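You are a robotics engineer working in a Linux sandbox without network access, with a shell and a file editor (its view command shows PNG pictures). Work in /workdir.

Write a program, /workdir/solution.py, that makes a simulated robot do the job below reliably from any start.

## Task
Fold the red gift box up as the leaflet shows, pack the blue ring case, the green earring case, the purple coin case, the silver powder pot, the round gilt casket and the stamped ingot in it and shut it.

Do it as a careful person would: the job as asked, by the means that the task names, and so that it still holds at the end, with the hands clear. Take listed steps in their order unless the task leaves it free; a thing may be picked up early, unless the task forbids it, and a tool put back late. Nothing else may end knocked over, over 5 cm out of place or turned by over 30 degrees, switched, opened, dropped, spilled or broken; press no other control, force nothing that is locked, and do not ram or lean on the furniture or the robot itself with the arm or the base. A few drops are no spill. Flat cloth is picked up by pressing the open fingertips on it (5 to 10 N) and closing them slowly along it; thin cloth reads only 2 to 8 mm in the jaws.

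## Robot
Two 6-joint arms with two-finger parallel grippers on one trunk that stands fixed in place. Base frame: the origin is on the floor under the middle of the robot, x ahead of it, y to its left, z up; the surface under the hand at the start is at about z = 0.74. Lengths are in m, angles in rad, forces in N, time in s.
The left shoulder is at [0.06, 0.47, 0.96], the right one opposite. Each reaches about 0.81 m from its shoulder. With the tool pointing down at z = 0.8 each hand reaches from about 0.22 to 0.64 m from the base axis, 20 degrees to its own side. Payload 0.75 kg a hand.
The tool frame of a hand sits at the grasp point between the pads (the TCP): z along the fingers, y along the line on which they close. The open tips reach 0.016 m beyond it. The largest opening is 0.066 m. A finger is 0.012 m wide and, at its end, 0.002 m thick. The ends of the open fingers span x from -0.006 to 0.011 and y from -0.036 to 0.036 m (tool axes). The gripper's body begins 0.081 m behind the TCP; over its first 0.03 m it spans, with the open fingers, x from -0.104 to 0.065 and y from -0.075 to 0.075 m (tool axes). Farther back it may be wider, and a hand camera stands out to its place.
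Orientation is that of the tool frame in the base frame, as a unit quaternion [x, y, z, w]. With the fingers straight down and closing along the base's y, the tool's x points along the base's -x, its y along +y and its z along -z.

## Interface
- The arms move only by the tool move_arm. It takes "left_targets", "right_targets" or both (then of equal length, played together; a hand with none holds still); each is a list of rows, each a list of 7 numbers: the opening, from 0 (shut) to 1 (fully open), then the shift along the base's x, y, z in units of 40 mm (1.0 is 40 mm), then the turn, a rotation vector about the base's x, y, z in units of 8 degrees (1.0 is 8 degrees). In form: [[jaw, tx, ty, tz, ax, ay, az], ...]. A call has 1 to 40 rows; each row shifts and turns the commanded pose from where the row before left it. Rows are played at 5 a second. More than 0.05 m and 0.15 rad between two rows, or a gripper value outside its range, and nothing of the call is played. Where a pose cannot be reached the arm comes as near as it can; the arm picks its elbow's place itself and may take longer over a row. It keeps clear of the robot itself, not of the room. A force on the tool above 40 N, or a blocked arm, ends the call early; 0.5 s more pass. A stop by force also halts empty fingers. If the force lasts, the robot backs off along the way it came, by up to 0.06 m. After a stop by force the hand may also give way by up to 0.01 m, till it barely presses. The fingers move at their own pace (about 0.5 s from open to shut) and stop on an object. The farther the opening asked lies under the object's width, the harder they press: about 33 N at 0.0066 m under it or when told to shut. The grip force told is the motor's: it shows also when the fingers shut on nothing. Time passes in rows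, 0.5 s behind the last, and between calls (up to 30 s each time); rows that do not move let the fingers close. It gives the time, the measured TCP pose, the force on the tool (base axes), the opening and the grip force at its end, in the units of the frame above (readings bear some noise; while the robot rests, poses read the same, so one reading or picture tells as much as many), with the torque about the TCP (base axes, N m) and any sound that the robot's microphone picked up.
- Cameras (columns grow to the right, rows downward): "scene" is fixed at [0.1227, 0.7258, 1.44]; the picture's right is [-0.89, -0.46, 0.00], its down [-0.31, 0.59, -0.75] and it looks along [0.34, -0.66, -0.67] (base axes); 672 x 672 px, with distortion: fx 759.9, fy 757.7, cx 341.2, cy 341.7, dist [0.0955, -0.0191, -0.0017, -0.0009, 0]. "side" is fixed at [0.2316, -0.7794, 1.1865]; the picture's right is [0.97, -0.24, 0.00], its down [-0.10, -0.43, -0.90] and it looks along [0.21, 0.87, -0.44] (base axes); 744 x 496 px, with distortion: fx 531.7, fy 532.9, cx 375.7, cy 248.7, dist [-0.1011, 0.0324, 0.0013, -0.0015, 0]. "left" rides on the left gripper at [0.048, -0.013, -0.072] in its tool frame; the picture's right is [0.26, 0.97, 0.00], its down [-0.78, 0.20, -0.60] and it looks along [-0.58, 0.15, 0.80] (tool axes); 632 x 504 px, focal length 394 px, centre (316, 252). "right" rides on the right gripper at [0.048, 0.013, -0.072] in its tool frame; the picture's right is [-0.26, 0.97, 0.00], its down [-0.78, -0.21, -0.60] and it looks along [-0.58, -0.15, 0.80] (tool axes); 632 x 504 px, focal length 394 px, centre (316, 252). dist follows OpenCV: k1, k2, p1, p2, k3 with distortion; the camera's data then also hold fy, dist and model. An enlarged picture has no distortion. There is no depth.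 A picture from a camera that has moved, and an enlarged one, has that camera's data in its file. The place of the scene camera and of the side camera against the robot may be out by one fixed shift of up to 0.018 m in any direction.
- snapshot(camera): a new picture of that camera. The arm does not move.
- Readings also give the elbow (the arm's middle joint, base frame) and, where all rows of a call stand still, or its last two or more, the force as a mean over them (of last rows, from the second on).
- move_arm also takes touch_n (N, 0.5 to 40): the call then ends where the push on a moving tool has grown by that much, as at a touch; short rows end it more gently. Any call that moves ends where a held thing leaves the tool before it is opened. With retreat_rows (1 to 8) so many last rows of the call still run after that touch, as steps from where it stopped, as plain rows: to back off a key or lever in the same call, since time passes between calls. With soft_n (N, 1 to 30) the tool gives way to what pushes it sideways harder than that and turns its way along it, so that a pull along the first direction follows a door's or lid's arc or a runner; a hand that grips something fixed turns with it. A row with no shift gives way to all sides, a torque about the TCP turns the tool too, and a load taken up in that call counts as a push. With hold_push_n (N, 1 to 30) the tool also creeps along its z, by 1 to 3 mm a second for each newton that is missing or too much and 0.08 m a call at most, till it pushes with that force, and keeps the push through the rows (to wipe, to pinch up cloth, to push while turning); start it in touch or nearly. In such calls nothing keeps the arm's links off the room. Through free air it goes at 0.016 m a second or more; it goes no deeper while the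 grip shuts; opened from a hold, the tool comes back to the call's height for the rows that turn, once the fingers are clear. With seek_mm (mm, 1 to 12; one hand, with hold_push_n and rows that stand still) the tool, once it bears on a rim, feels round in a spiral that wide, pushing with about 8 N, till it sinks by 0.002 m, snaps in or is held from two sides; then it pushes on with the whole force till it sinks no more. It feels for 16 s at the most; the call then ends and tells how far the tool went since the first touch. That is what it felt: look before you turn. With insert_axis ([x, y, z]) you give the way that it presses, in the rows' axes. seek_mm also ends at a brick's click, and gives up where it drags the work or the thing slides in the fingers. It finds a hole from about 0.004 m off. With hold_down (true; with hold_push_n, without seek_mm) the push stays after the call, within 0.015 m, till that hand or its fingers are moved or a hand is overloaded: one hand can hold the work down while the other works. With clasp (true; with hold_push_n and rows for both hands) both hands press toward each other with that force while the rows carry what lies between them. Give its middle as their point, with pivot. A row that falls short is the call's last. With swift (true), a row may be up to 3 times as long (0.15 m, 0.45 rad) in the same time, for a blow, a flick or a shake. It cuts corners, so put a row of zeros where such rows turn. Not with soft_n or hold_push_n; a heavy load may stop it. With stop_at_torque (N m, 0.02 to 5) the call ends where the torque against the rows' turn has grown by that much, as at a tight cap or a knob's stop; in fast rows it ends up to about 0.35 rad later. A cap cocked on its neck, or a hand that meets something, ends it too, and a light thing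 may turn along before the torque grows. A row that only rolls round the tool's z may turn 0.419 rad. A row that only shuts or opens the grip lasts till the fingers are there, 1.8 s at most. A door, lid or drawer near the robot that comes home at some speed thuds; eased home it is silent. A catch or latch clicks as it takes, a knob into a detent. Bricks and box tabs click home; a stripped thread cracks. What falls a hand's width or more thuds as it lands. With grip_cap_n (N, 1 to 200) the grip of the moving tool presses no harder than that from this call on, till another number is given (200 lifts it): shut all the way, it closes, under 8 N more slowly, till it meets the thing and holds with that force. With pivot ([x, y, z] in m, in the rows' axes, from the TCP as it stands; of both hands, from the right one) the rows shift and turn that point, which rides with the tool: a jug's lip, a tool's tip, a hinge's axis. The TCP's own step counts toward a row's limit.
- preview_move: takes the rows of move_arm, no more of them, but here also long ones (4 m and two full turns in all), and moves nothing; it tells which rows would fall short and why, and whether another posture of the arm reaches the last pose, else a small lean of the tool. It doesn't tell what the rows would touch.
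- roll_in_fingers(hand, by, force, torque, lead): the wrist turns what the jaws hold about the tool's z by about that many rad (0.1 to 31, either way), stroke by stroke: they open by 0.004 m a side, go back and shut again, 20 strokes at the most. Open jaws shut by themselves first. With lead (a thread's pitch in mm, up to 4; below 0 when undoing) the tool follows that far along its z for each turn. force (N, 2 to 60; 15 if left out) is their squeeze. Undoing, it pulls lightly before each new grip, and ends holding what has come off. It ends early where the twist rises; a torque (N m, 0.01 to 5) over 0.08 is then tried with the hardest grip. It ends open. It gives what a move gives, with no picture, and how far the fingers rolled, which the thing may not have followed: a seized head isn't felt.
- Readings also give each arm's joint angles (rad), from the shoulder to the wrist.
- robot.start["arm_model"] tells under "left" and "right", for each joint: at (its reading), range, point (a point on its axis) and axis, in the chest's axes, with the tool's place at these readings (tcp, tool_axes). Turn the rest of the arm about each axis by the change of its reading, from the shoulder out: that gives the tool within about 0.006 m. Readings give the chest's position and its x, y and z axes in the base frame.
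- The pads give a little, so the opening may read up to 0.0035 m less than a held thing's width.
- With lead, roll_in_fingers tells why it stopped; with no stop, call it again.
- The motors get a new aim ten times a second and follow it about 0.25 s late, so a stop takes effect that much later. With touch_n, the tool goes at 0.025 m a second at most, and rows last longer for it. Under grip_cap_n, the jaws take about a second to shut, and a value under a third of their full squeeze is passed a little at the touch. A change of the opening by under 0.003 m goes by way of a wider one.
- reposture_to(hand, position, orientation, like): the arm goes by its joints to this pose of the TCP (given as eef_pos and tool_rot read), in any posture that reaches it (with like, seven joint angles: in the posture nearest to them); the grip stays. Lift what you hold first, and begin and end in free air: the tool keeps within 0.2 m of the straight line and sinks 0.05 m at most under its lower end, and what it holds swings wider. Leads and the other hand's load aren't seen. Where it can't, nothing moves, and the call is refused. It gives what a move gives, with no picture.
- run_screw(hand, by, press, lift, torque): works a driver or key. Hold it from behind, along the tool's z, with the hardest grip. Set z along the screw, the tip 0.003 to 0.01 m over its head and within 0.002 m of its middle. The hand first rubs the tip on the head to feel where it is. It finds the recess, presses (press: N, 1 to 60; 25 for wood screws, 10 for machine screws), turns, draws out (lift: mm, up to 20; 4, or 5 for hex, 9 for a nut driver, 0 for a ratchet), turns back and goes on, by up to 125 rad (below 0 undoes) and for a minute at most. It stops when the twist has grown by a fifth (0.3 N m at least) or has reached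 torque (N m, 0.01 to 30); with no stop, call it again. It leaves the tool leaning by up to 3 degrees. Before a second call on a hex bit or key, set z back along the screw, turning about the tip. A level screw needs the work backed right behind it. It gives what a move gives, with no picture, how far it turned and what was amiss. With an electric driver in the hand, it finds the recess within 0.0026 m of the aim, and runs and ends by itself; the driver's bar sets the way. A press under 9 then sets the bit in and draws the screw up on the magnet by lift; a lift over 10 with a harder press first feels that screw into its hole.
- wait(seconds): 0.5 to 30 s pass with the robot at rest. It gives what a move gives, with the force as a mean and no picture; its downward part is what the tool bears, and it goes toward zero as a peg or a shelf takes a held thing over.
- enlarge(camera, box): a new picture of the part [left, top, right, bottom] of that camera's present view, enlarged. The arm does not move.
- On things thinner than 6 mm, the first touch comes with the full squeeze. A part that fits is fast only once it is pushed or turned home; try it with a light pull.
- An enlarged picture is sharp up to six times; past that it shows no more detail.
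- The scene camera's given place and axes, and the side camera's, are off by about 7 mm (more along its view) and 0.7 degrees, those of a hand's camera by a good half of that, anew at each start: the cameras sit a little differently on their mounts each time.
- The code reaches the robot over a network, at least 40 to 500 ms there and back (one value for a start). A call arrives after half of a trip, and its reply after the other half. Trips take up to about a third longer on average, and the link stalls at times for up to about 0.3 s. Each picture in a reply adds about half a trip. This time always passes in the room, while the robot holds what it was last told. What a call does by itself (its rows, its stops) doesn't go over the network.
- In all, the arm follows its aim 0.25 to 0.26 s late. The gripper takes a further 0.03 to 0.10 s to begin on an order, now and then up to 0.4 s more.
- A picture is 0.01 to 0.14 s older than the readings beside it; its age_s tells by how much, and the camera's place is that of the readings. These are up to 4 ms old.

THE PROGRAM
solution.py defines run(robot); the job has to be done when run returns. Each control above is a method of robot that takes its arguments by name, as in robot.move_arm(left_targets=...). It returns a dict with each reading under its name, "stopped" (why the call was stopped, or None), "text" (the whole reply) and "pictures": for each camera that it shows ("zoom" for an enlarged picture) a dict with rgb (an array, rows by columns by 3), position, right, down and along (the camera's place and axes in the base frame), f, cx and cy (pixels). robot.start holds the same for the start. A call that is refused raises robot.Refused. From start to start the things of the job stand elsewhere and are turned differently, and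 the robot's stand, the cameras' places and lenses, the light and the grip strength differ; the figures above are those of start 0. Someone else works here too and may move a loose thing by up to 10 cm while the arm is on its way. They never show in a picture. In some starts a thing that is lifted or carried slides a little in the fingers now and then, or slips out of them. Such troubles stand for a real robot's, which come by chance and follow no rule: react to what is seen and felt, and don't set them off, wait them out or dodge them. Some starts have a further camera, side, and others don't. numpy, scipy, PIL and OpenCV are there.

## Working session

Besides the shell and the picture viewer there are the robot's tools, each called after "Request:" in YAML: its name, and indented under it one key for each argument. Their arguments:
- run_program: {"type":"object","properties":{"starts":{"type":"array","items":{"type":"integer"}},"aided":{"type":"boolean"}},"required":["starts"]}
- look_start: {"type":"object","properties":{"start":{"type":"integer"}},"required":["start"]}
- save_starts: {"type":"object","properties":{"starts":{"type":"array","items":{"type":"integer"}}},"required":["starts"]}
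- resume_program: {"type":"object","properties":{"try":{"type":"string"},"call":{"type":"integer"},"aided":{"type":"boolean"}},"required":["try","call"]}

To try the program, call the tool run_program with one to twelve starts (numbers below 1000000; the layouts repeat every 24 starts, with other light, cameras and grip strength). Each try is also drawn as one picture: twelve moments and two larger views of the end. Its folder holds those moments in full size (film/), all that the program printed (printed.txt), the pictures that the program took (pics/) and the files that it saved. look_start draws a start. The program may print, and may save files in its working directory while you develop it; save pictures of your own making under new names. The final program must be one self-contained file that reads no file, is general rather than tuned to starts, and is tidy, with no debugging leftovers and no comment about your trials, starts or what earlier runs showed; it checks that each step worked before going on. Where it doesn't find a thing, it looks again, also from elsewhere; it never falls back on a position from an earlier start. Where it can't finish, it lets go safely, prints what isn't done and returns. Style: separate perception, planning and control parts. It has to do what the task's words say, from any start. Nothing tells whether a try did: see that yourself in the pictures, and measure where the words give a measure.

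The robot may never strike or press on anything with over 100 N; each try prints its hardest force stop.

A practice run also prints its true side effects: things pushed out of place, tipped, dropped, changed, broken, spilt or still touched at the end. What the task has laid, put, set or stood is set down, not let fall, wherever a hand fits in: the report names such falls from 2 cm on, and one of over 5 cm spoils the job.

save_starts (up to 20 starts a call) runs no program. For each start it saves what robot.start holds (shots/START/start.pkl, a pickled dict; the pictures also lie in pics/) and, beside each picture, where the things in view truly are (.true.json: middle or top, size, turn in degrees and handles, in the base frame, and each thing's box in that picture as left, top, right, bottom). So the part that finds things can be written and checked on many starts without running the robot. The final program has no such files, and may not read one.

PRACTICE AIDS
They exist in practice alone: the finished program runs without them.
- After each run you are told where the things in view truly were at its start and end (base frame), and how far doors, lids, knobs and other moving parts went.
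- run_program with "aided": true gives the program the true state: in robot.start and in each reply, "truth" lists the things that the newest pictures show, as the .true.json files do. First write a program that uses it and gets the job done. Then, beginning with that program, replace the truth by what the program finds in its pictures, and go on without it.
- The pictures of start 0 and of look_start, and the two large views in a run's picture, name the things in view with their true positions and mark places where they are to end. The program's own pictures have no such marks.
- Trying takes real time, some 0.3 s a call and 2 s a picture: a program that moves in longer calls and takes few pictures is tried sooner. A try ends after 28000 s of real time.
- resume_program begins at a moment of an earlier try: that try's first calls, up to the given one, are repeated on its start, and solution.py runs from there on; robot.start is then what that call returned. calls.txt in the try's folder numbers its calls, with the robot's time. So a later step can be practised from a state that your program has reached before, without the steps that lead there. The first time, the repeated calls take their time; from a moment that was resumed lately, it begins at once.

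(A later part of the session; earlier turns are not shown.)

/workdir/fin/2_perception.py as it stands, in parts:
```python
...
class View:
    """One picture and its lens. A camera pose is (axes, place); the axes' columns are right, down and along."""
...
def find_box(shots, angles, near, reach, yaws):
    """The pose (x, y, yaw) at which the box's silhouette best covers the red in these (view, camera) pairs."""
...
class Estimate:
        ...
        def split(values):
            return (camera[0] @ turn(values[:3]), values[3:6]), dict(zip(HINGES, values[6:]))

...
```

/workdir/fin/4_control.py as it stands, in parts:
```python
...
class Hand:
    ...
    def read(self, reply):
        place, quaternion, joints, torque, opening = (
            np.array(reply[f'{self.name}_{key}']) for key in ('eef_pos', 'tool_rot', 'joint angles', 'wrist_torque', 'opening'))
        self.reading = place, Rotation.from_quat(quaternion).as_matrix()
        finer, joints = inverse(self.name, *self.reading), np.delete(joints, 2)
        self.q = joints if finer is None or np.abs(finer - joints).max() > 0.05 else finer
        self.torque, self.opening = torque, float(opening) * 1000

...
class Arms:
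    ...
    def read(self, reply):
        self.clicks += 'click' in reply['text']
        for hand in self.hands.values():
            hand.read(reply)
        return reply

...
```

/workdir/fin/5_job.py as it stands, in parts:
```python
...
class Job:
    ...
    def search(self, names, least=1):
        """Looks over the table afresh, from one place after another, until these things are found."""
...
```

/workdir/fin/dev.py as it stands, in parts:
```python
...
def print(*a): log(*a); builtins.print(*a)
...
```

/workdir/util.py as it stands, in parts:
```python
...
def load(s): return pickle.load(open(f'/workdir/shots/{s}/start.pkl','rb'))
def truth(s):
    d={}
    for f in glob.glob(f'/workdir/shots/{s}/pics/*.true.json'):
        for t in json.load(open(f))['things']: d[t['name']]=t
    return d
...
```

```bash
cd /workdir && cat fin/5_job.py fin/dev.py; cat dry2.py
```

```text
# ======================================================================================================================
# The job
# ======================================================================================================================

class Job:
    WING, FLAP = (87, 162), (90, 166)

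    def __init__(self, robot):
        self.robot, self.est, self.table = robot, Estimate(), Table()
        self.arms = Arms(robot, self.est)
        self.stations, self.packed = {}, []

    def steps(self):
        return [('find the blank and the things', self.survey),
                ('fold the side walls up', self.fold_sides),
                ('fold the ears in', self.fold_ears),
                ('fold the front wall and lock its tabs', self.fold_front),
                ("fold the lid's wings and flap", self.fold_lid),
                *((f'pack the {name}', partial(self.pack, name)) for name in ITEMS),
                ('shut the lid', self.shut)]

    def find_blank(self, views):
        shots = [(view, view.camera) for view in views]
        self.est.x[Estimate.BOX] = find_box(shots, {}, np.array([0.47, 0.0]), 0.3, np.radians(np.arange(-180, 180, 3)))

    def survey(self):
        """Finds the blank, calibrates both arms on it, and maps the table."""
        arms, est = self.arms, self.est
        self.find_blank(map(View, self.robot.start['pictures'].values()))
        for hand in arms.hands.values():
            arms.repose(hand, home_pose(hand.name))
        points, seen = {arms.left: (0, 180), arms.right: (0, -70)}, []
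        for place in BOX_VIEWS * 3:
            arms.go({hand: hand.glide(*box_view(est, hand.name, est.at(*point), *place), gap=WIDE) for hand, point in points.items()})
            views = {hand: arms.picture(hand) for hand in points}
            found = [est.see_box(hand.name, hand.q, view) for hand, view in views.items()]
            if not any(found):
                self.find_blank([*views.values(), View(self.robot.snapshot(camera='scene')['pictures']['scene'])])
                est.disturb(0.02, 4)
            seen += [(hand.name, hand.q, view) for hand, view in views.items()]
            if min(est.box_seen.values()) >= len(BOX_VIEWS):
                break
        else:
            raise Failed('the blank cannot be made out')
        for name, q, view in seen:
            self.table.take(TableView(view, est.camera(name, q)), ())
        self.search(ITEMS, 3)
        self.stations = plan_stations(self.table.edge)

    def search(self, names, least=1):
        """Looks over the table afresh, from one place after another, until these things are found."""
        arms, table = self.arms, self.table
        table.items = {name: item for name, item in table.items.items() if name not in names}
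        for count, place in enumerate(TABLE_VIEWS):
            if count >= least and all(name in table.items for name in names):
                break
            arms.go({hand: hand.travel(*table_view(name, *place), gap=WIDE) for name, hand in arms.hands.items()})
            for hand in arms.hands.values():
                table.take(arms.sight(hand), names)
        arms.park()

    def find_again(self, name, near):
        """Looks for a thing where it was last known to be, and then all over the table."""
        arms = self.arms
        hand = arms.left if near[1] > 0 else arms.right
        arms.park(arms.right if hand is arms.left else arms.left)
        for place in BOX_VIEWS[::2]:
            arms.go({hand: hand.travel(*box_view(self.est, hand.name, np.r_[near, TABLE], *place), gap=WIDE)})
            self.table.take(arms.sight(hand), [name])
            if name in self.table.items:
                return
        self.search([name])
        if name not in self.table.items:
            raise Failed(f'the {name} is not to be found')

    def move_thing(self, name, choose, height):
        """Moves a thing as choose(mover) plans it, over and again if it is lost. Tells whether there was a plan."""
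        near = self.est.box[:2]
        for _ in range(6):
            if name not in self.table.items:
                self.find_again(name, near)
            near = self.table.items[name].at
            transfer = approach(self.arms, self.table, name, choose)
            if transfer is None and name in self.table.items:
                return False
            if transfer and shift_thing(self.arms, self.table, name, transfer, height):
                return True
        raise Failed(f'the {name} cannot be got hold of')

    def set_aside(self, name, margin):
        return self.move_thing(name, lambda mover: mover.aside(margin), 0.058 if card_height(self.est) > 0.01 else 0.03)

    def clear(self, *stations):
        """Moves the things that lie where card or fingers will come on the way through these stations."""
        margin = work_margin(self.table, [self.est.box] + [self.stations[name].pose for name in stations])
        for name, item in list(self.table.items.items()):
            if margin[self.table.cells(item.at[None])] < radius(ITEMS[name]) + 0.015:
                self.set_aside(name, margin)
        self.arms.park()

    def fold_sides(self):
        self.clear(*self.stations)
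        locate(self.arms, self.arms.left, here=False)
        for name in ('side-', 'side+'):
            crease(self.arms, name, self.stations[name], 86, 154)

    def fold_ears(self):
        arms = self.arms
        for end, station, hand, holder, spot, tilt in (('back', 'back ears', arms.left, arms.right, (25, -150), 28),
                                                       ('front', 'front', arms.right, arms.left, (25, 200), 24)):
            bring(arms, self.stations[station])
            hold_down(arms, holder, spot, tilt, 14)
            for side in '-+':
                fold_ear(arms, hand, f'{end} ear{side}')
            let_go(arms, holder)
            arms.park()

    def fold_front(self):
        self.search(ITEMS, 2)
        self.clear('front', 'wing-', 'lid')
        fold_front(self.arms, self.stations['front'])
        seat_tabs(self.arms)

    def fold_lid(self):
        crease(self.arms, 'wing-', self.stations['wing-'], *self.WING)
        crease(self.arms, 'wing+', self.stations['lid'], *self.WING)
        crease(self.arms, 'flap', self.stations['lid'], *self.FLAP)
        bring(self.arms, self.stations['lid'])
        for hand in self.arms.hands.values():
            locate(self.arms, hand, here=False)
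            self.arms.park()

    def pack(self, name):
        """Packs one thing, by way of a nearer spot if it lies too far off to be picked up nearly upright."""
        arms, est = self.arms, self.est
        for _ in range(4):
            if self.move_thing(name, Mover.into_box, 0.06):
                hand = min(arms.hands.values(), key=lambda h: np.linalg.norm(h.pose()[0] - est.at(0, 0)))
                arms.go({hand: hand.shift(UP * 0.03, gap=WIDE) + hand.stay(2)})
                sight = arms.sight(hand)
                if sight.cover(name, self.table.items[name].at, TABLE + THICK / 1000) > 0.6:
                    self.packed.append(name)
                    recognise(est, hand, sight.view)
                    return
                del self.table.items[name]
            elif not self.set_aside(name, work_margin(self.table, [est.box, est.box])):
                break
        raise Failed(f'the {name} cannot be brought into the box')

    def shut(self):
        arms = self.arms
        arms.park()
        locate(arms, arms.right, here=False)
        hold_down(arms, arms.right, (0, -57), 44, 12, 47)
        lift_lid(arms)
        push_lid_over(arms)
        self.est.expect('back', 90, 40)
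        arms.park()
        look_at_lid(arms)
        arms.park()
        if not lid_is_shut(self.est):
            raise Failed('the lid does not stay shut')

    def withdraw(self):
        """Lets go of everything and takes the hands away."""
        for hand in self.arms.hands.values():
            with suppress(Failed, self.robot.Refused):
                hand.relax()
                self.arms.move({hand: hand.shift(UP * 0.002, push=NO_PUSH) + hand.stay(3, gap=min(WIDE, hand.opening + 12))
                                + hand.shift(-hand.aimed()[1][:, 2] * 0.05)})
                self.arms.park(hand)


def run(robot):
    job = Job(robot)
    steps = job.steps()
    for done, (_, step) in enumerate(steps):
        try:
            step()
        except (Failed, robot.Refused) as trouble:
            print(f'Stopped: {trouble}. Not done:', '; '.join(what for what, _ in steps[done:]))
            job.withdraw()
            return
    print('The box is folded, packed and shut.')

# ---------------- development hooks (not part of the final program)
import builtins,sys,pickle,traceback,time
np.set_printoptions(precision=4,suppress=True,linewidth=200)
class D: n=0; T={}; last=[]; t=0; job=None; k=-1; fit=None; zooms=True
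def log(*a):
    with open('log.txt','a') as f: builtins.print(*a,file=f)
def print(*a): log(*a); builtins.print(*a)
ALIAS={'left side':'side-','right side':'side+','left front ear':'front ear-','right front ear':'front ear+','left back ear':'back ear-','right back ear':'back ear+','front wall':'front','wall top':'top','inner wall':'inner','back wall':'back','lid':'lid','left lid wing':'wing-','right lid wing':'wing+','lid flap':'flap'}
def sh(n): return n.replace('front ear','fe').replace('back ear','be').replace('side','s').replace('wing','w')
def vec(v,k=1): return '['+' '.join(f'{a:.{k}f}' for a in v)+']'
def tru():
    return ' '.join(f"{sh(ALIAS[t['name'][13:]])}={t['now']:.0f}" for t in sorted(D.last,key=lambda t:t['name']) if 'now' in t and abs(t['now'])>1.5 and t['name'][13:] in ALIAS)+''.join(f" B{vec(t['centre'],3)},{t['yaw']:.0f},t{t['tilt']}" for t in D.last if t['name']=='red gift box')
class Spy:
    def __init__(s,robot): s._r=robot; s.start=robot.start; s.Refused=robot.Refused; s.note(robot.start)
    def note(s,r):
        if 'truth' in r:
            D.last=r['truth']
            for t in r['truth']: D.T[t['name'].replace('red gift box ','')]=t
        D.t=r.get('t',D.t); D.r=r
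    def __getattr__(s,name):
        def call(**kw):
            r=getattr(s._r,name)(**kw); D.n+=1; s.note(r)
            if name in('move_arm','wait','reposture_to'):
                for l in r['text'].split('\n'):
                    if l and not l.startswith(('t:','left_','right_','chest','left joints','right joints','stops so far')): log(f'#{D.n}   TEXT',l[:110])
            return r
        return call
def caller():
    f=sys._getframe(2)
    while f.f_code.co_name in('go','follow','trace','<genexpr>','<listcomp>','dev_move','dev_follow','recognise','dev_see'): f=f.f_back
    return f'{f.f_code.co_name}:{f.f_lineno}'
def state(h,goal,tag):
    p,R=h.est.tips(h.name,goal); pn,Rn=h.pose(); RB=rot_z(h.est.box[2])
    log(f"#{D.n} {tag} {h.name[0]} at{vec(RB.T@(pn-h.est.at(0,0))*1000,0)} e{vec(RB.T@(pn-p)*1000)} F{vec(RB.T@D.r[h.name+'_contact_force'],0)} o{h.opening:.1f} |",tru())
_move,_follow,_see,_borne,_picture=Arms.move,Arms.follow,Estimate.see_box,borne_out,Arms.picture
def dev_move(s,steps,learn=False,**kw):
    goals={h:h.goal for h in steps}; ok=_move(s,steps,learn,**kw)
    for h,g in goals.items():
        if not ok or not learn or np.linalg.norm(h.est.tips(h.name,g)[0]-h.pose()[0])>0.006: state(h,g,caller()+('' if ok else ' BLOCKED'))
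    return ok
def dev_borne(view,camera,angles,watched):
    D.fit=(camera,angles,support(view,camera,angles),mismatch(view,camera,angles),support(view,camera,angles,watched) if watched else None); return _borne(view,camera,angles,watched)
def dev_see(s,hand,q,view,options=None):
    with open('looks.pkl','ab') as f: pickle.dump(dict(n=view.n,h=hand,q=q,options=options,est=dict(s.__dict__),blind=np.packbits(view.blind)),f)
    t0=time.process_time(); ok=_see(s,hand,q,view,options); cam,ang,sup,mis,own=D.fit; b=s.box
    log(f"#{view.n} look {caller()} {hand[0]} {'ok' if ok else 'FAIL'} {sup[0]}/{sup[1]} m{mis[0]*100:.0f},{mis[1]*100:.0f} {'' if own is None else f'{own[0]}/{own[1]} '}{time.process_time()-t0:.1f}s B[{b[0]:.4f} {b[1]:.4f} {np.degrees(b[2]):.1f}]",' '.join(f'{sh(k)}={a:.0f}' for k,a in ang.items() if abs(a)>1.5),'|',tru())
    im=view.rgb.copy()
    for p in outline(view,cam,panel_poses(ang))[1]: cv2.circle(im,tuple(np.round(p*16).astype(int).tolist()),16,(0,255,255),-1,cv2.LINE_AA,4)
    cv2.imwrite(f'ov_{view.n:03d}_{hand}.jpg',im[:,:,::-1]); return ok
def dev_picture(s,hand):
    v=_picture(s,hand); v.n=D.n
    with open('pics.pkl','ab') as f: pickle.dump(dict(n=D.n,h=hand.name,q=hand.q,cam=s.est.camera(hand.name,hand.q),blind=np.packbits(v.blind),by=caller()),f)
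    return v
Arms.move,Estimate.see_box,borne_out,Arms.picture=dev_move,dev_see,dev_borne,dev_picture
def zoom(x,y,z,half):
    if not D.zooms: return
    pics=D.job.robot.start['pictures']; cam='side' if 'side' in pics else 'scene'; p=pics[cam]
    d=D.job.est.at(x,y,z)-p['position']; w=d@p['along']; u=d@p['right']/w*p['f']+p['cx']; v=d@p['down']/w*p['f']+p['cy']; k=half/w*p['f']; H,W=p['rgb'].shape[:2]
    D.job.robot.enlarge(camera=cam,box=[int(max(0,u-k)),int(max(0,v-k)),int(min(W,u+k)),int(min(H,v+k))]); log(f'#{D.n} zoom |',tru())
def traced(owner,name,show=lambda *a,**k:'',after=None):
    f=owner[name] if isinstance(owner,dict) else getattr(owner,name)
    def g(*a,**k):
        log(f'== {name}',show(*a,**k),f't={D.t:.0f}'); r=f(*a,**k)
        if after: after(r,*a)
        return r
    owner.__setitem__(name,g) if isinstance(owner,dict) else setattr(owner,name,g)
def items(*_):
    for n,s in D.job.table.items.items():
        t=D.T.get(n); log('   item',n,vec(s.at,3),f'{np.degrees(s.yaw):.0f} q{s.quality:.2f}','' if t is None else f"err{vec((s.at-t['centre'][:2])*1000,0)} yaw{t['yaw']:.0f}")
G=globals()
traced(G,'crease',lambda a,n,*r:(n,r[1:])); traced(G,'fold_ear',lambda a,h,n:n); traced(G,'slide',lambda a,to:to); traced(G,'carry',lambda a,to:to)
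traced(G,'prise',lambda a,g,r,t:f'{g.hand} lean{g.lean} rest{r:.0f}'); traced(G,'wrap',lambda a,g,r,t:f'{g.hand} lean{g.lean} rest{r:.0f} goal{t}')
traced(G,'plough_front'); traced(G,'roll_inner_wall',lambda a,g,e,r:'tight' if e is TIGHT_ENTRY else 'loose',lambda *a:zoom(0,-69,30,0.1)); traced(G,'squeeze_front',after=lambda *a:zoom(0,-69,30,0.1))
traced(G,'seat_tabs',after=lambda *a:(zoom(0,-69,30,0.1),log('   clicks',D.job.arms.clicks)))
traced(G,'lift_lid',after=lambda *a:zoom(0,80,50,0.18)); traced(G,'push_lid_over',after=lambda *a:zoom(0,20,50,0.15))
traced(G,'shift_thing',lambda a,t,n,tr,h:f"{n} {tr.hand} {vec(tr.pick.place,3)} c{tr.pick.closing:.0f} l{tr.pick.lean} g{tr.pick.gap} -> {vec(tr.put.place,3)} c{tr.put.closing:.0f} true{vec(D.T[n]['centre'],3) if n in D.T else ''} yaw{D.T[n]['yaw'] if n in D.T else ''}",lambda r,a,t,n,*_:log('   arrived',r,vec(D.T[n]['centre'],3) if n in D.T else ''))
traced(Job,'search',lambda j,n,*a:len(n),items); traced(Job,'find_again',lambda j,n,at:(n,at)); traced(Job,'pack',lambda j,n:n); traced(Job,'clear'); traced(Job,'shut'); traced(Job,'withdraw'); traced(Job,'survey',after=lambda r,j:log('   edge',j.table.edge))
_trace=trace
def trace(arms,grip,keys,*a,**k):
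    ok=_trace(arms,grip,keys,*a,**k)
    if keys is LID_UP or keys is LID_DOWN or keys is LID_HOME: zoom(0,-10,60,0.13)
    return ok
KEYS={0: [0.3268, 0.1336, 0.9996], 1: [0.3229, 0.1442, 1.0485], 2: [0.3979, 0.2885, 1.0736], 3: [0.344, 0.074, 0.9979], 4: [0.3329, 0.1167, 1.016], 5: [0.3923, 0.1407, 0.9776], 6: [0.4352, 0.2692, 0.9967], 7: [0.3402, 0.0934, 1.0222], 8: [0.4315, 0.3505, 1.0445], 9: [0.3302, 0.1257, 1.0545], 10: [0.3354, 0.1098, 0.9993], 11: [0.3738, 0.1856, 0.9681], 12: [0.3305, 0.1244, 1.0437], 13: [0.2841, 0.0487, 1.0396], 14: [0.2737, 0.0919, 1.0631], 15: [0.2673, 0.1114, 1.0687], 16: [0.267, 0.1112, 1.0713], 17: [0.3266, 0.1328, 1.0021], 18: [0.3771, 0.178, 0.9736], 19: [0.3414, 0.0886, 1.0153], 20: [0.3289, 0.128, 0.994], 21: [0.3246, 0.1394, 0.9998], 22: [0.3741, 0.1848, 1.0186], 23: [0.365, 0.2027, 0.9985], 24: [0.3676, 0.1979, 1.0268], 25: [0.3695, 0.1943, 1.0158], 26: [0.3646, 0.2039, 1.0377], 27: [0.3439, 0.0742, 1.0095], 28: [0.3335, 0.1148, 1.0322], 29: [0.3812, 0.1691, 0.9858], 30: [0.3767, 0.1791, 0.9975], 31: [0.3365, 0.1067, 0.9913], 32: [0.3948, 0.3421, 1.0567], 33: [0.3158, 0.1584, 1.0281], 34: [0.2774, 0.0823, 1.0675], 35: [0.3576, 0.2158, 0.9926], 36: [0.3492, 0.6863, 0.9757], 37: [0.3474, 0.0575, 0.9977], 38: [0.3305, 0.1231, 0.9993], 39: [0.338, 0.1014, 1.0116]}
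_init=Job.__init__
def dev_init(s,robot): _init(s,robot); D.job=s
Job.__init__=dev_init
_run=run
def variant(k): pass
def afterwards(): pass
def run(robot):
    D.k=min(KEYS,key=lambda s:np.abs(np.array(KEYS[s])-robot.start['left_eef_pos']).sum()); variant(D.k)
    try: _run(Spy(robot)); afterwards()
    except Exception: print(traceback.format_exc()[-1200:])
    log('== end',f't={D.t:.0f}','clicks',D.job.arms.clicks,'|',tru())
# kinematic dry run of the final code: ideal robot, perception from truth
import sys,glob,json,pickle,time,numpy as np
G={}
for f in sorted(glob.glob('fin/[1-5]_*.py')): exec(compile(open(f).read(),f,'exec'),G)
globals().update(G)
import util
out=[]; S={}
def move(s,steps,learn=False,**kw):
    rows,owner=s.rows(steps); S['t']+=len(owner)*0.2+0.9; S['n']+=1+len(owner)//40
    for h,v in steps.items():
        h.q=h.goal; h.command=v[-1][1:]; h.opening=h.gap if h.gap>0 else S.get('w',3); h.torque=h.torque*0+(0.2*np.random.randn(3))
        for a,b in zip(v,v[1:]): S['jump']=max(S['jump'],np.linalg.norm(a.place-b.place))
    return True
def repose(s,h,pose): h.q=h.goal=h.posture(*pose); h.command=forward(h.name,h.q)
class V: pass
def picture(s,h): S['t']+=1.5; S['pics']+=1; return V()
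class Sight:
    view=None
    def find(s,name,near=None,*a): return S['items'][name]
    def cover(s,*a): return 1
def sight(s,h): S['t']+=1.5; S['pics']+=1; return Sight()
def see_box(s,h,q,v,options=None):
    s.box_seen[h]+=1
    if options and len(options[0])==3:
        for n in('front','top','inner'): s.expect(n,90,1)
    if options and len(options[0])==2:
        for n in('back','lid'): s.expect(n,90,1)
    if options and len(options[0])==1:
        n=list(options[0])[0]
        if s.angles[n]>80: s.expect(n,max(88,s.angles[n]),1)
    return True
def take(s,sight,names):
    for n in names: s.items[n]=S['items'][n]
Arms.move=move; Arms.repose=repose; Arms.picture=picture; Arms.sight=sight; Arms.wait=lambda s,t:S.update(t=S['t']+t); Estimate.see_box=see_box; Table.take=take; G['TableView']=lambda *a:None
Hand.feel=lambda *a:None; Table.edge=property(lambda s:S['edge'])
def find_blank(s,views):
    s.est.x[Estimate.BOX]=S['box']; g=Table.GRID; s.table.votes=np.where((g[...,1]>-0.43)&(g[...,1]<0.55)&(g[...,0]<0.8)&~((g[...,0]>0.64)&(g[...,1]>-0.2)&(g[...,1]<0.3)),1.0,-1.0)
Job.find_blank=find_blank
def wrapf(name,show,before=None,after=None):
    f=G[name]
    def g(*a,**k):
        if before: before(*a)
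        out.append(show(*a)); r=f(*a,**k)
        if after: after(*a)
        return r
    G[name]=g
wrapf('prise',lambda a,g,*_:f'p{g.hand[0]}{g.lean}',lambda *a:S.update(w=45),lambda *a:S.update(w=3)); wrapf('wrap',lambda a,g,*_:f'w{g.lean}'); wrapf('slide',lambda *a:'slide'); wrapf('carry',lambda *a:'carry')
wrapf('shift_thing',lambda a,t,n,tr,h:f"{n.split()[-2][:4]}:{tr.hand[0]}{tr.pick.lean}{'' if tr.pick.gap==66 else 'n'}"+('' if abs(tr.put.place[1])<0.1 else f'>{tr.put.place[0]:.2f},{tr.put.place[1]:.2f}'),lambda a,t,n,*_:S.update(w=ITEMS[n].width),lambda a,t,n,*_:(S.update(w=3),S['items'].update({n:t.items[n]})))
wrapf('roll_inner_wall',lambda a,g,*_:f'roll{g.lean}')
G['print']=lambda *a:out.append(' '.join(a)[:90])
class Rb:
    class Refused(Exception): pass
for k in map(int,sys.argv[1:]) if len(sys.argv)>1 else range(24):
    r=Rb(); r.start=util.load(k); r.start['pictures']={}; r.start['text']=''; T=util.truth(k); out.clear(); t0=time.time()
    import re
    D=eval(re.search(r'STARTS=(\{.*\})',open('dry.py').read()).group(1)); x,y,a=D[k]
    S.update(t=0,n=0,pics=0,jump=0,w=3,box=np.array([x,y,np.radians(a)]),edge=0.337 if k==20 else 0.283,items={})
    for j,n in enumerate(ITEMS):
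        t=T.get(n) or util.truth(k+24).get(n) if k<16 else T.get(n)
        S['items'][n]=Sighting(n,np.array(t['centre'][:2]),np.radians(t['yaw']),0.9) if t else Sighting(n,np.array([0.34+0.05*j,0.48 if j in(0,1,3) else -0.38]),0.3,0.9)
    G['run'](r); print(k,f"t{S['t']:.0f} n{S['n']} p{S['pics']} j{S['jump']*1000:.0f} {time.time()-t0:.0f}s",' '.join(out))
```

```bash
cd /workdir && export OMP_NUM_THREADS=1 OPENBLAS_NUM_THREADS=1; (python3 dry2.py 1 2 3 4 5 6 7 8 9 10 11 12 > tmp/d1.txt 2>&1 &) ; python3 dry2.py 13 14 15 16 17 18 19 20 21 22 23 > tmp/d2.txt 2>&1; sleep 25; cat tmp/d1.txt tmp/d2.txt
```

```text
13 t1088 n385 p83 j39 13s ring:l0>0.34,0.41 earr:l0>0.51,0.40 slide pl4 pl4 w4 w4 pl10 pl10 w10 w10 carry pr4 roll0 carry pl4 pl4 w4 carry pl4 pl4 w4 pl4 pl4 w4 ring:l-8 earr:l0 coin:r-8 powd:l8 gilt:r-24>0.60,-0.37 gilt:r0 stam:r0 The box is folded, packed and shut.
14 t1122 n415 p84 j39 14s ring:l0>0.57,0.34 earr:l0>0.35,0.41 coin:r0>0.41,-0.37 stam:r0>0.53,-0.28 slide pl4 pl4 w4 w4 pl10 pl10 w10 w10 carry pr4 roll0 carry pl4 pl4 w4 carry pl4 pl4 w4 pl4 pl4 w4 ring:l-8 earr:l0 coin:r-8 powd:l0 gilt:r0 stam:r0 The box is folded, packed and shut.
15 t1093 n390 p83 j41 18s ring:l0>0.41,0.41 powd:l0>0.52,0.43 stam:r0>0.51,-0.29 slide pl4 pl4 w4 w4 pl10 pl10 w10 w10 carry pr4 roll0 carry pl4 pl4 w4 carry pl4 pl4 w4 pl4 pl4 w4 ring:l-8 earr:l4 coin:r16 powd:l0 gilt:r0 stam:r0 The box is folded, packed and shut.
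16 t1072 n376 p82 j39 22s ring:l0>0.55,0.34 gilt:r0>0.36,-0.36 slide pl4 pl4 w4 w4 pl10 pl10 w10 w10 carry pr4 roll0 carry pl4 pl4 w4 carry pl4 pl4 w4 pl4 pl4 w4 ring:l-8 earr:l4 coin:r8 powd:l0 gilt:r0 stam:r0 The box is folded, packed and shut.
17 t1073 n385 p82 j40 21s ring:l0>0.40,0.41 powd:l-4>0.58,0.31 slide pl4 pl4 w4 w4 pl10 pl10 w10 w10 carry pr4 roll0 carry pl4 pl4 w4 carry pl4 pl4 w4 pl4 pl4 w4 ring:l-8 earr:l0 coin:r-8 powd:l0 gilt:r0 stam:r0 The box is folded, packed and shut.
18 t845 n289 p69 j39 13s coin:r0>0.33,-0.33 powd:l0>0.37,0.40 slide pl4 pl4 w4 w4 pl10 pl10 w10 w10 carry pr4 roll0 carry pl4 pl4 w4 carry pl4 pl4 w4 pl4 pl4 w4 ring:l-8 Stopped: the green earring case cannot be brought into the box. Not done: pack the green e
19 t1095 n385 p83 j39 24s ring:l0>0.58,0.37 earr:l0>0.50,0.40 powd:l0>0.39,0.44 slide pl4 pl4 w4 w4 pl10 pl10 w10 w10 carry pr4 roll0 carry pl4 pl4 w4 carry pl4 pl4 w4 pl4 pl4 w4 ring:l-8 earr:l0 coin:r16 powd:l0 gilt:r0 stam:r0 The box is folded, packed and shut.
20 t1097 n394 p84 j44 15s ring:l12>0.58,0.38 earr:l0>0.48,0.41 slide pl16 pl16 w16 w16 carry pl12 pl12 w12 w12 carry pr4 roll0 carry pl4 pl4 w4 carry pl4 pl4 w4 pl4 pl4 w4 ring:l-8 earr:l0 coin:r-8 powd:l0 gilt:r-12 stam:r0 The box is folded, packed and shut.
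21 t944 n321 p77 j39 23s earr:l0>0.41,0.45 powd:l0>0.34,0.49 slide pl4 pl4 w4 w4 pl10 pl10 w10 w10 carry pr4 roll0 carry pl4 pl4 w4 carry pl4 pl4 w4 pl4 pl4 w4 ring:l-8 earr:l0 coin:r12 powd:l0 gilt:r0 Stopped: the stamped ingot cannot be brought into the box. Not done: pack the stamped ingo
22 t1068 n381 p82 j40 23s ring:l0>0.40,0.41 gilt:r0>0.44,-0.34 slide pl4 pl4 w4 w4 pl10 pl10 w10 w10 carry pr4 roll0 carry pl4 pl4 w4 carry pl4 pl4 w4 pl4 pl4 w4 ring:l-8 earr:l0 coin:r-8 powd:l0 gilt:r0 stam:r0 The box is folded, packed and shut.
23 t1101 n398 p83 j40 20s coin:r0>0.48,-0.34 stam:r0>0.33,-0.33 slide pl4 pl4 w4 w4 pl10 pl10 w10 w10 carry pr4 roll0 carry pl4 pl4 w4 carry pl4 pl4 w4 pl4 pl4 w4 ring:l-8 earr:l-24>0.59,0.33 earr:l4 coin:r-8 powd:l0 gilt:r0 stam:r0 The box is folded, packed and shut.
```

```bash
cd /workdir && cat tmp/nl.py; cat util.py; ls shots/0 shots/0/pics; ls runs | tail -20
```

```text
# new library, offline
import sys,glob; sys.path[:0]=['/workdir','/workdir/tmp']
for f in sorted(glob.glob('/workdir/fin/[1-9]_*.py')): exec(compile(open(f).read(),f,'exec'))
from util import load,truth,loadpic,save,montage
np.set_printoptions(precision=3,suppress=True,linewidth=200)
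def old_est(d):
    E=Estimate(); E.x=d['x'].copy(); E.cov=d['P'].copy(); E.posture=dict(d['last']); E.fingers_seen=set(d['fingers']); E.box_seen=dict(d['views']); E.doubt=np.array(d['loose']); return E
NEW={'fear+':'front ear+','fear-':'front ear-','bear+':'back ear+','bear-':'back ear-'}
def overlay(v,cam,ang):
    im=v.rgb.copy(); im[v.blind]=im[v.blind]//2+np.array([0,0,90],np.uint8)
    for p in outline(v,cam,panel_poses(ang))[1]: cv2.circle(im,tuple(np.round(p*16).astype(int).tolist()),20,(0,255,255),-1,cv2.LINE_AA,4)
    return im
import numpy as np, cv2, json, pickle, glob
def load(s): return pickle.load(open(f'/workdir/shots/{s}/start.pkl','rb'))
def truth(s):
    d={}
    for f in glob.glob(f'/workdir/shots/{s}/pics/*.true.json'):
        for t in json.load(open(f))['things']: d[t['name']]=t
    return d
def loadpic(path):
    p=json.load(open(path[:-4]+'.json'))
    for k in ('position','right','down','along','dist'):
        if k in p: p[k]=np.array(p[k])
    p['rgb']=cv2.imread(path)[:,:,::-1].copy()
    return p
def proj(p,P):
    P=np.asarray(P,float)-p['position']
    x=P@p['right'];y=P@p['down'];z=P@p['along']
    x=x/z;y=y/z
    if p.get('dist') is not None:
        k1,k2,p1,p2,k3=p['dist']; r2=x*x+y*y; g=1+k1*r2+k2*r2*r2+k3*r2**3
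        x,y=x*g+2*p1*x*y+p2*(r2+2*x*x), y*g+p1*(r2+2*y*y)+2*p2*x*y
    return np.stack([x*p['f']+p['cx'],y*p.get('fy',p['f'])+p['cy']],-1)
def topdown(p,c,yaw,xr,yr,res,z=0.743):
    xs=np.arange(xr[0],xr[1],res); ys=np.arange(yr[0],yr[1],res)
    X,Y=np.meshgrid(xs,ys)
    cs,sn=np.cos(yaw),np.sin(yaw)
    P=np.stack([c[0]+cs*X-sn*Y,c[1]+sn*X+cs*Y,np.full_like(X,z)],-1)
    uv=proj(p,P).astype(np.float32)-0.5
    return cv2.remap(p['rgb'],uv[...,0],uv[...,1],cv2.INTER_LINEAR)
def save(n,im): cv2.imwrite(n,im[:,:,::-1] if im.ndim==3 else im)
def montage(ims,cols,size=None):
    if size: ims=[cv2.resize(i,size,interpolation=cv2.INTER_AREA) for i in ims]
    h=max(i.shape[0] for i in ims);w=max(i.shape[1] for i in ims)
    rows=(len(ims)+cols-1)//cols
    M=np.zeros((rows*h,cols*w,3),np.uint8)
    for k,i in enumerate(ims): M[k//cols*h:k//cols*h+i.shape[0],k%cols*w:k%cols*w+i.shape[1]]=i
    return M
shots/0:
pics
start.pkl

shots/0/pics:
000_left.json
000_left.png
000_left.true.json
000_right.json
000_right.png
000_right.true.json
000_scene.json
000_scene.png
000_scene.true.json
000_side.json
000_side.png
000_side.true.json
020_start20
020_start3
020_start7
021_start0
021_start11
021_start14
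021_start2
021_start20
021_start23
021_start5
021_start6
021_start8
021_start9
022_start0
022_start2
022_start20
022_start5
022_start8
022_start9
023_start5
```

```bash
cd /workdir && export OMP_NUM_THREADS=1 OPENBLAS_NUM_THREADS=1; sleep 20; cat tmp/d1.txt; cat > tmp/fb.py <<'E'
exec(open('/workdir/tmp/nl.py').read())
import re,time
D=eval(re.search(r'STARTS=(\{.*\})',open('/workdir/dry.py').read()).group(1))
for k in map(int,sys.argv[1:]):
    s=load(k); t=time.time()
    views=[View(p) for p in s['pictures'].values()]
    b=find_box([(v,v.camera) for v in views],{},np.array([0.47,0.0]),0.3,np.radians(np.arange(-180,180,3)))
    x,y,a=D[k%24]
    print(k,list(s['pictures']),f'{(b[0]-x)*1000:.0f} {(b[1]-y)*1000:.0f} {np.degrees(b[2])-a:.1f} {time.time()-t:.1f}s')
E
python3 tmp/fb.py 0 1 2 3 5 8 11 14 20 23 26 32 36 39
```

```text
1 t1087 n388 p83 j39 19s earr:l0>0.34,0.41 powd:l0>0.47,0.41 gilt:r0>0.49,-0.28 slide pl4 pl4 w4 w4 pl10 pl10 w10 w10 carry pr4 roll0 carry pl4 pl4 w4 carry pl4 pl4 w4 pl4 pl4 w4 ring:l-8 earr:l0 coin:r8 powd:l0 gilt:r0 stam:r0 The box is folded, packed and shut.
2 t1072 n382 p83 j39 16s earr:l0>0.34,0.45 coin:r0>0.50,-0.29 gilt:r0>0.58,-0.30 slide pl4 pl4 w4 w4 pl10 pl10 w10 w10 carry pr4 roll0 carry pl4 pl4 w4 carry pl4 pl4 w4 pl4 pl4 w4 ring:l-8 earr:l0 coin:r-8 powd:l0 gilt:r0 stam:r0 The box is folded, packed and shut.
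3 t1070 n377 p82 j39 16s ring:l4>0.58,0.32 powd:l0>0.34,0.46 slide pl4 pl4 w4 w4 pl10 pl10 w10 w10 carry pr4 roll0 carry pl4 pl4 w4 carry pl4 pl4 w4 pl4 pl4 w4 ring:l-8 earr:l0 coin:r-8 powd:l0 gilt:r0 stam:r0 The box is folded, packed and shut.
4 t1134 n410 p84 j39 26s ring:l0>0.55,0.34 earr:l28>0.59,0.41 powd:l0>0.38,0.40 stam:r0>0.33,-0.33 slide pl4 pl4 w4 w4 pl10 pl10 w10 w10 carry pr4 roll0 carry pl4 pl4 w4 carry pl4 pl4 w4 pl4 pl4 w4 ring:l-8 earr:l0 coin:r-8 powd:l0 gilt:r0 stam:r0 The box is folded, packed and shut.
5 t1076 n382 p83 j39 28s earr:l0>0.38,0.41 coin:r0>0.50,-0.29 powd:l0>0.46,0.40 slide pl4 pl4 w4 w4 pl10 pl10 w10 w10 carry pr4 roll0 carry pl4 pl4 w4 carry pl4 pl4 w4 pl4 pl4 w4 ring:l-8 earr:l0 coin:r-8 powd:l0 gilt:r0 stam:r0 The box is folded, packed and shut.
6 t1095 n399 p83 j39 21s ring:l0>0.37,0.41 coin:r0>0.41,-0.35 powd:l0>0.45,0.42 slide pl4 pl4 w4 w4 pl10 pl10 w10 w10 carry pr4 roll0 carry pl4 pl4 w4 carry pl4 pl4 w4 pl4 pl4 w4 ring:l-8 earr:l0 coin:r-8 powd:l0 gilt:r0 stam:r0 The box is folded, packed and shut.
7 t1042 n367 p81 j39 11s ring:l0>0.47,0.42 slide pl4 pl4 w4 w4 pl10 pl10 w10 w10 carry pr4 roll0 carry pl4 pl4 w4 carry pl4 pl4 w4 pl4 pl4 w4 ring:l-8 earr:l0 coin:r-8 powd:l0 gilt:r0 stam:r0 The box is folded, packed and shut.
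8 t1064 n375 p82 j39 20s gilt:r0>0.32,-0.28 stam:r0>0.44,-0.35 slide pl4 pl4 w4 w4 pl10 pl10 w10 w10 carry pr4 roll0 carry pl4 pl4 w4 carry pl4 pl4 w4 pl4 pl4 w4 ring:l-8 earr:l0 coin:r-8 powd:l0 gilt:r0 stam:r0 The box is folded, packed and shut.
9 t1056 n372 p82 j41 19s powd:l0>0.34,0.40 stam:r0>0.48,-0.33 slide pl4 pl4 w4 w4 pl10 pl10 w10 w10 carry pr4 roll0 carry pl4 pl4 w4 carry pl4 pl4 w4 pl4 pl4 w4 ring:l16 earr:l0 coin:r-8 powd:l0 gilt:r0 stam:r0 The box is folded, packed and shut.
10 t1095 n380 p83 j39 23s earr:l28>0.58,0.32 powd:l0>0.42,0.40 stam:r0>0.50,-0.36 slide pl4 pl4 w4 w4 pl10 pl10 w10 w10 carry pr4 roll0 carry pl4 pl4 w4 carry pl4 pl4 w4 pl4 pl4 w4 ring:l-8 earr:l4 coin:r-8 powd:l0 gilt:r0 stam:r0 The box is folded, packed and shut.
11 t1097 n387 p84 j39 21s earr:l0>0.41,0.45 coin:r0>0.33,-0.33 powd:l0>0.34,0.49 stam:r0>0.54,-0.33 slide pl4 pl4 w4 w4 pl10 pl10 w10 w10 carry pr4 roll0 carry pl4 pl4 w4 carry pl4 pl4 w4 pl4 pl4 w4 ring:l-8 earr:l0 coin:r-8 powd:l0 gilt:r16 stam:r0 The box is folded, packed and shut.
12 t1081 n386 p82 j39 13s ring:l0>0.54,0.36 earr:l8>0.47,0.41 slide pl4 pl4 w4 w4 pl10 pl10 w10 w10 carry pr4 roll0 carry pl4 pl4 w4 carry pl4 pl4 w4 pl4 pl4 w4 ring:l-8 earr:l0 coin:r-8 powd:l12 gilt:r0 stam:r-4 The box is folded, packed and shut.
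0 ['scene', 'right', 'left', 'side'] -12 5 -1.0 5.0s
1 ['scene', 'right', 'left', 'side'] -9 0 -0.0 4.3s
2 ['scene', 'right', 'left', 'side'] 9 -11 -0.0 4.1s
3 ['scene', 'right', 'left', 'side'] 3 9 2.0 4.1s
5 ['scene', 'right', 'left', 'side'] 14 10 0.0 4.4s
8 ['scene', 'right', 'left', 'side'] -1 -17 -1.0 3.9s
11 ['scene', 'right', 'left', 'side'] -1 1 -2.0 4.9s
14 ['scene', 'right', 'left', 'side'] -0 -6 1.0 4.5s
20 ['scene', 'right', 'left', 'side'] -8 17 -1.0 4.0s
23 ['scene', 'right', 'left', 'side'] 7 -9 2.0 4.8s
26 ['scene', 'right', 'left', 'side'] -19 5 -3.0 3.7s
32 ['scene', 'right', 'left', 'side'] 3 -1 -1.0 4.1s
36 ['scene', 'right', 'left', 'side'] 9 8 -1.0 4.5s
39 ['scene', 'right', 'left', 'side'] 7 16 -1.0 4.0s
```

```bash
cd /workdir && export OMP_NUM_THREADS=1 OPENBLAS_NUM_THREADS=1; python3 - <<'E'
import util,numpy as np
N=['blue ring case','green earring case','purple coin case','silver powder pot','round gilt casket','stamped ingot']
for k in range(40):
    T=util.truth(k)
    print(k,' '.join((f"{n.split()[-2][:4]}({T[n]['centre'][0]:.2f},{T[n]['centre'][1]:.2f},{T[n]['yaw']:.0f})" if n in T else '-') for n in N)) if k<24 else None
E
```

```text
0 ring(0.55,0.46,47) earr(0.59,0.24,-49) coin(0.34,-0.35,166) powd(0.44,0.35,-133) gilt(0.39,-0.26,-58) stam(0.49,-0.25,-142)
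1 ring(0.58,0.39,-68) earr(0.32,0.22,86) coin(0.57,-0.33,163) powd(0.43,0.34,-172) gilt(0.38,-0.24,47) stam(0.37,-0.33,59)
2 ring(0.47,0.39,-166) earr(0.37,0.37,4) coin(0.48,-0.19,-29) powd(0.45,0.47,-173) gilt(0.55,-0.20,-59) stam(0.36,-0.40,-117)
3 ring(0.54,0.22,103) earr(0.40,0.40,153) coin(0.44,-0.36,47) powd(0.36,0.33,140) gilt(0.42,-0.47,180) stam(0.54,-0.37,-124)
4 ring(0.50,0.23,-35) earr(0.58,0.24,-33) coin(0.47,-0.47,153) powd(0.38,0.29,-54) gilt(0.48,-0.40,-148) stam(0.30,-0.22,89)
5 ring(0.62,0.41,167) earr(0.33,0.34,64) coin(0.42,-0.27,38) powd(0.41,0.33,-176) gilt(0.58,-0.26,-178) stam(0.42,-0.36,-3)
6 ring(0.34,0.33,-166) earr(0.56,0.36,-60) coin(0.41,-0.26,154) powd(0.45,0.34,-56) gilt(0.56,-0.21,-21) stam(0.51,-0.30,147)
7 ring(0.38,0.28,25) earr(0.39,0.41,104) coin(0.39,-0.42,140) powd(0.54,0.38,177) gilt(0.32,-0.29,-151) stam(0.64,-0.41,-142)
8 ring(0.51,0.39,87) earr(0.40,0.51,126) coin(0.53,-0.33,17) powd(0.63,0.44,-158) gilt(0.43,-0.14,-45) stam(0.53,-0.18,-16)
9 ring(0.66,0.36,-158) earr(0.48,0.42,84) coin(0.40,-0.42,163) powd(0.42,0.37,-161) gilt(0.57,-0.29,-100) stam(0.46,-0.25,50)
10 ring(0.50,0.43,41) earr(0.59,0.19,24) coin(0.42,-0.43,115) powd(0.43,0.25,-160) gilt(0.61,-0.28,-162) stam(0.43,-0.33,-6)
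11 ring(0.54,0.42,42) earr(0.44,0.38,57) coin(0.38,-0.20,-13) powd(0.37,0.36,140) gilt(0.68,-0.36,21) stam(0.46,-0.31,165)
12 ring(0.46,0.32,149) earr(0.54,0.28,126) coin(0.42,-0.43,32) powd(0.65,0.27,-148) gilt(0.34,-0.39,149) stam(0.55,-0.42,26)
13 ring(0.34,0.21,32) earr(0.43,0.38,23) coin(0.63,-0.39,75) powd(0.61,0.20,117) gilt(0.71,-0.33,128) stam(0.46,-0.39,-142)
14 ring(0.50,0.30,22) earr(0.35,0.31,17) coin(0.35,-0.32,33) powd(0.46,0.44,-9) gilt(0.50,-0.47,118) stam(0.45,-0.26,-18)
15 ring(0.41,0.31,-145) earr(0.58,0.32,104) coin(0.59,-0.37,-107) powd(0.50,0.35,-116) gilt(0.34,-0.39,-68) stam(0.43,-0.29,-88)
16 ring(0.52,0.23,-105) earr(0.63,0.28,16) coin(0.57,-0.37,-93) powd(0.36,0.41,-13) gilt(0.40,-0.29,93) stam(0.56,-0.29,-19)
17 ring(0.43,0.28,10) earr(0.48,0.40,10) coin(0.34,-0.32,-168) powd(0.53,0.25,-57) gilt(0.41,-0.38,22) stam(0.48,-0.41,6)
18 ring(0.46,0.42,11) earr(0.65,0.31,-122) coin(0.36,-0.25,-5) powd(0.44,0.34,126) gilt(0.55,-0.30,54) stam(0.42,-0.34,-119)
19 ring(0.54,0.30,105) earr(0.53,0.19,-147) coin(0.69,-0.43,-123) powd(0.36,0.36,5) gilt(0.60,-0.34,34) stam(0.46,-0.35,-148)
20 ring(0.61,0.30,32) earr(0.45,0.32,-61) coin(0.37,-0.41,10) powd(0.40,0.39,-15) gilt(0.67,-0.33,-113) stam(0.50,-0.34,-84)
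21 ring(0.56,0.42,-50) earr(0.45,0.38,89) coin(0.60,-0.26,3) powd(0.36,0.35,-38) gilt(0.47,-0.44,73) stam(0.72,-0.22,47)
22 ring(0.43,0.34,71) earr(0.54,0.36,65) coin(0.65,-0.35,69) powd(0.59,0.44,-65) gilt(0.44,-0.20,111) stam(0.53,-0.30,152)
23 ring(0.37,0.42,161) earr(0.69,0.32,20) coin(0.44,-0.27,-1) powd(0.56,0.43,-118) gilt(0.52,-0.26,-26) stam(0.34,-0.19,-96)
```

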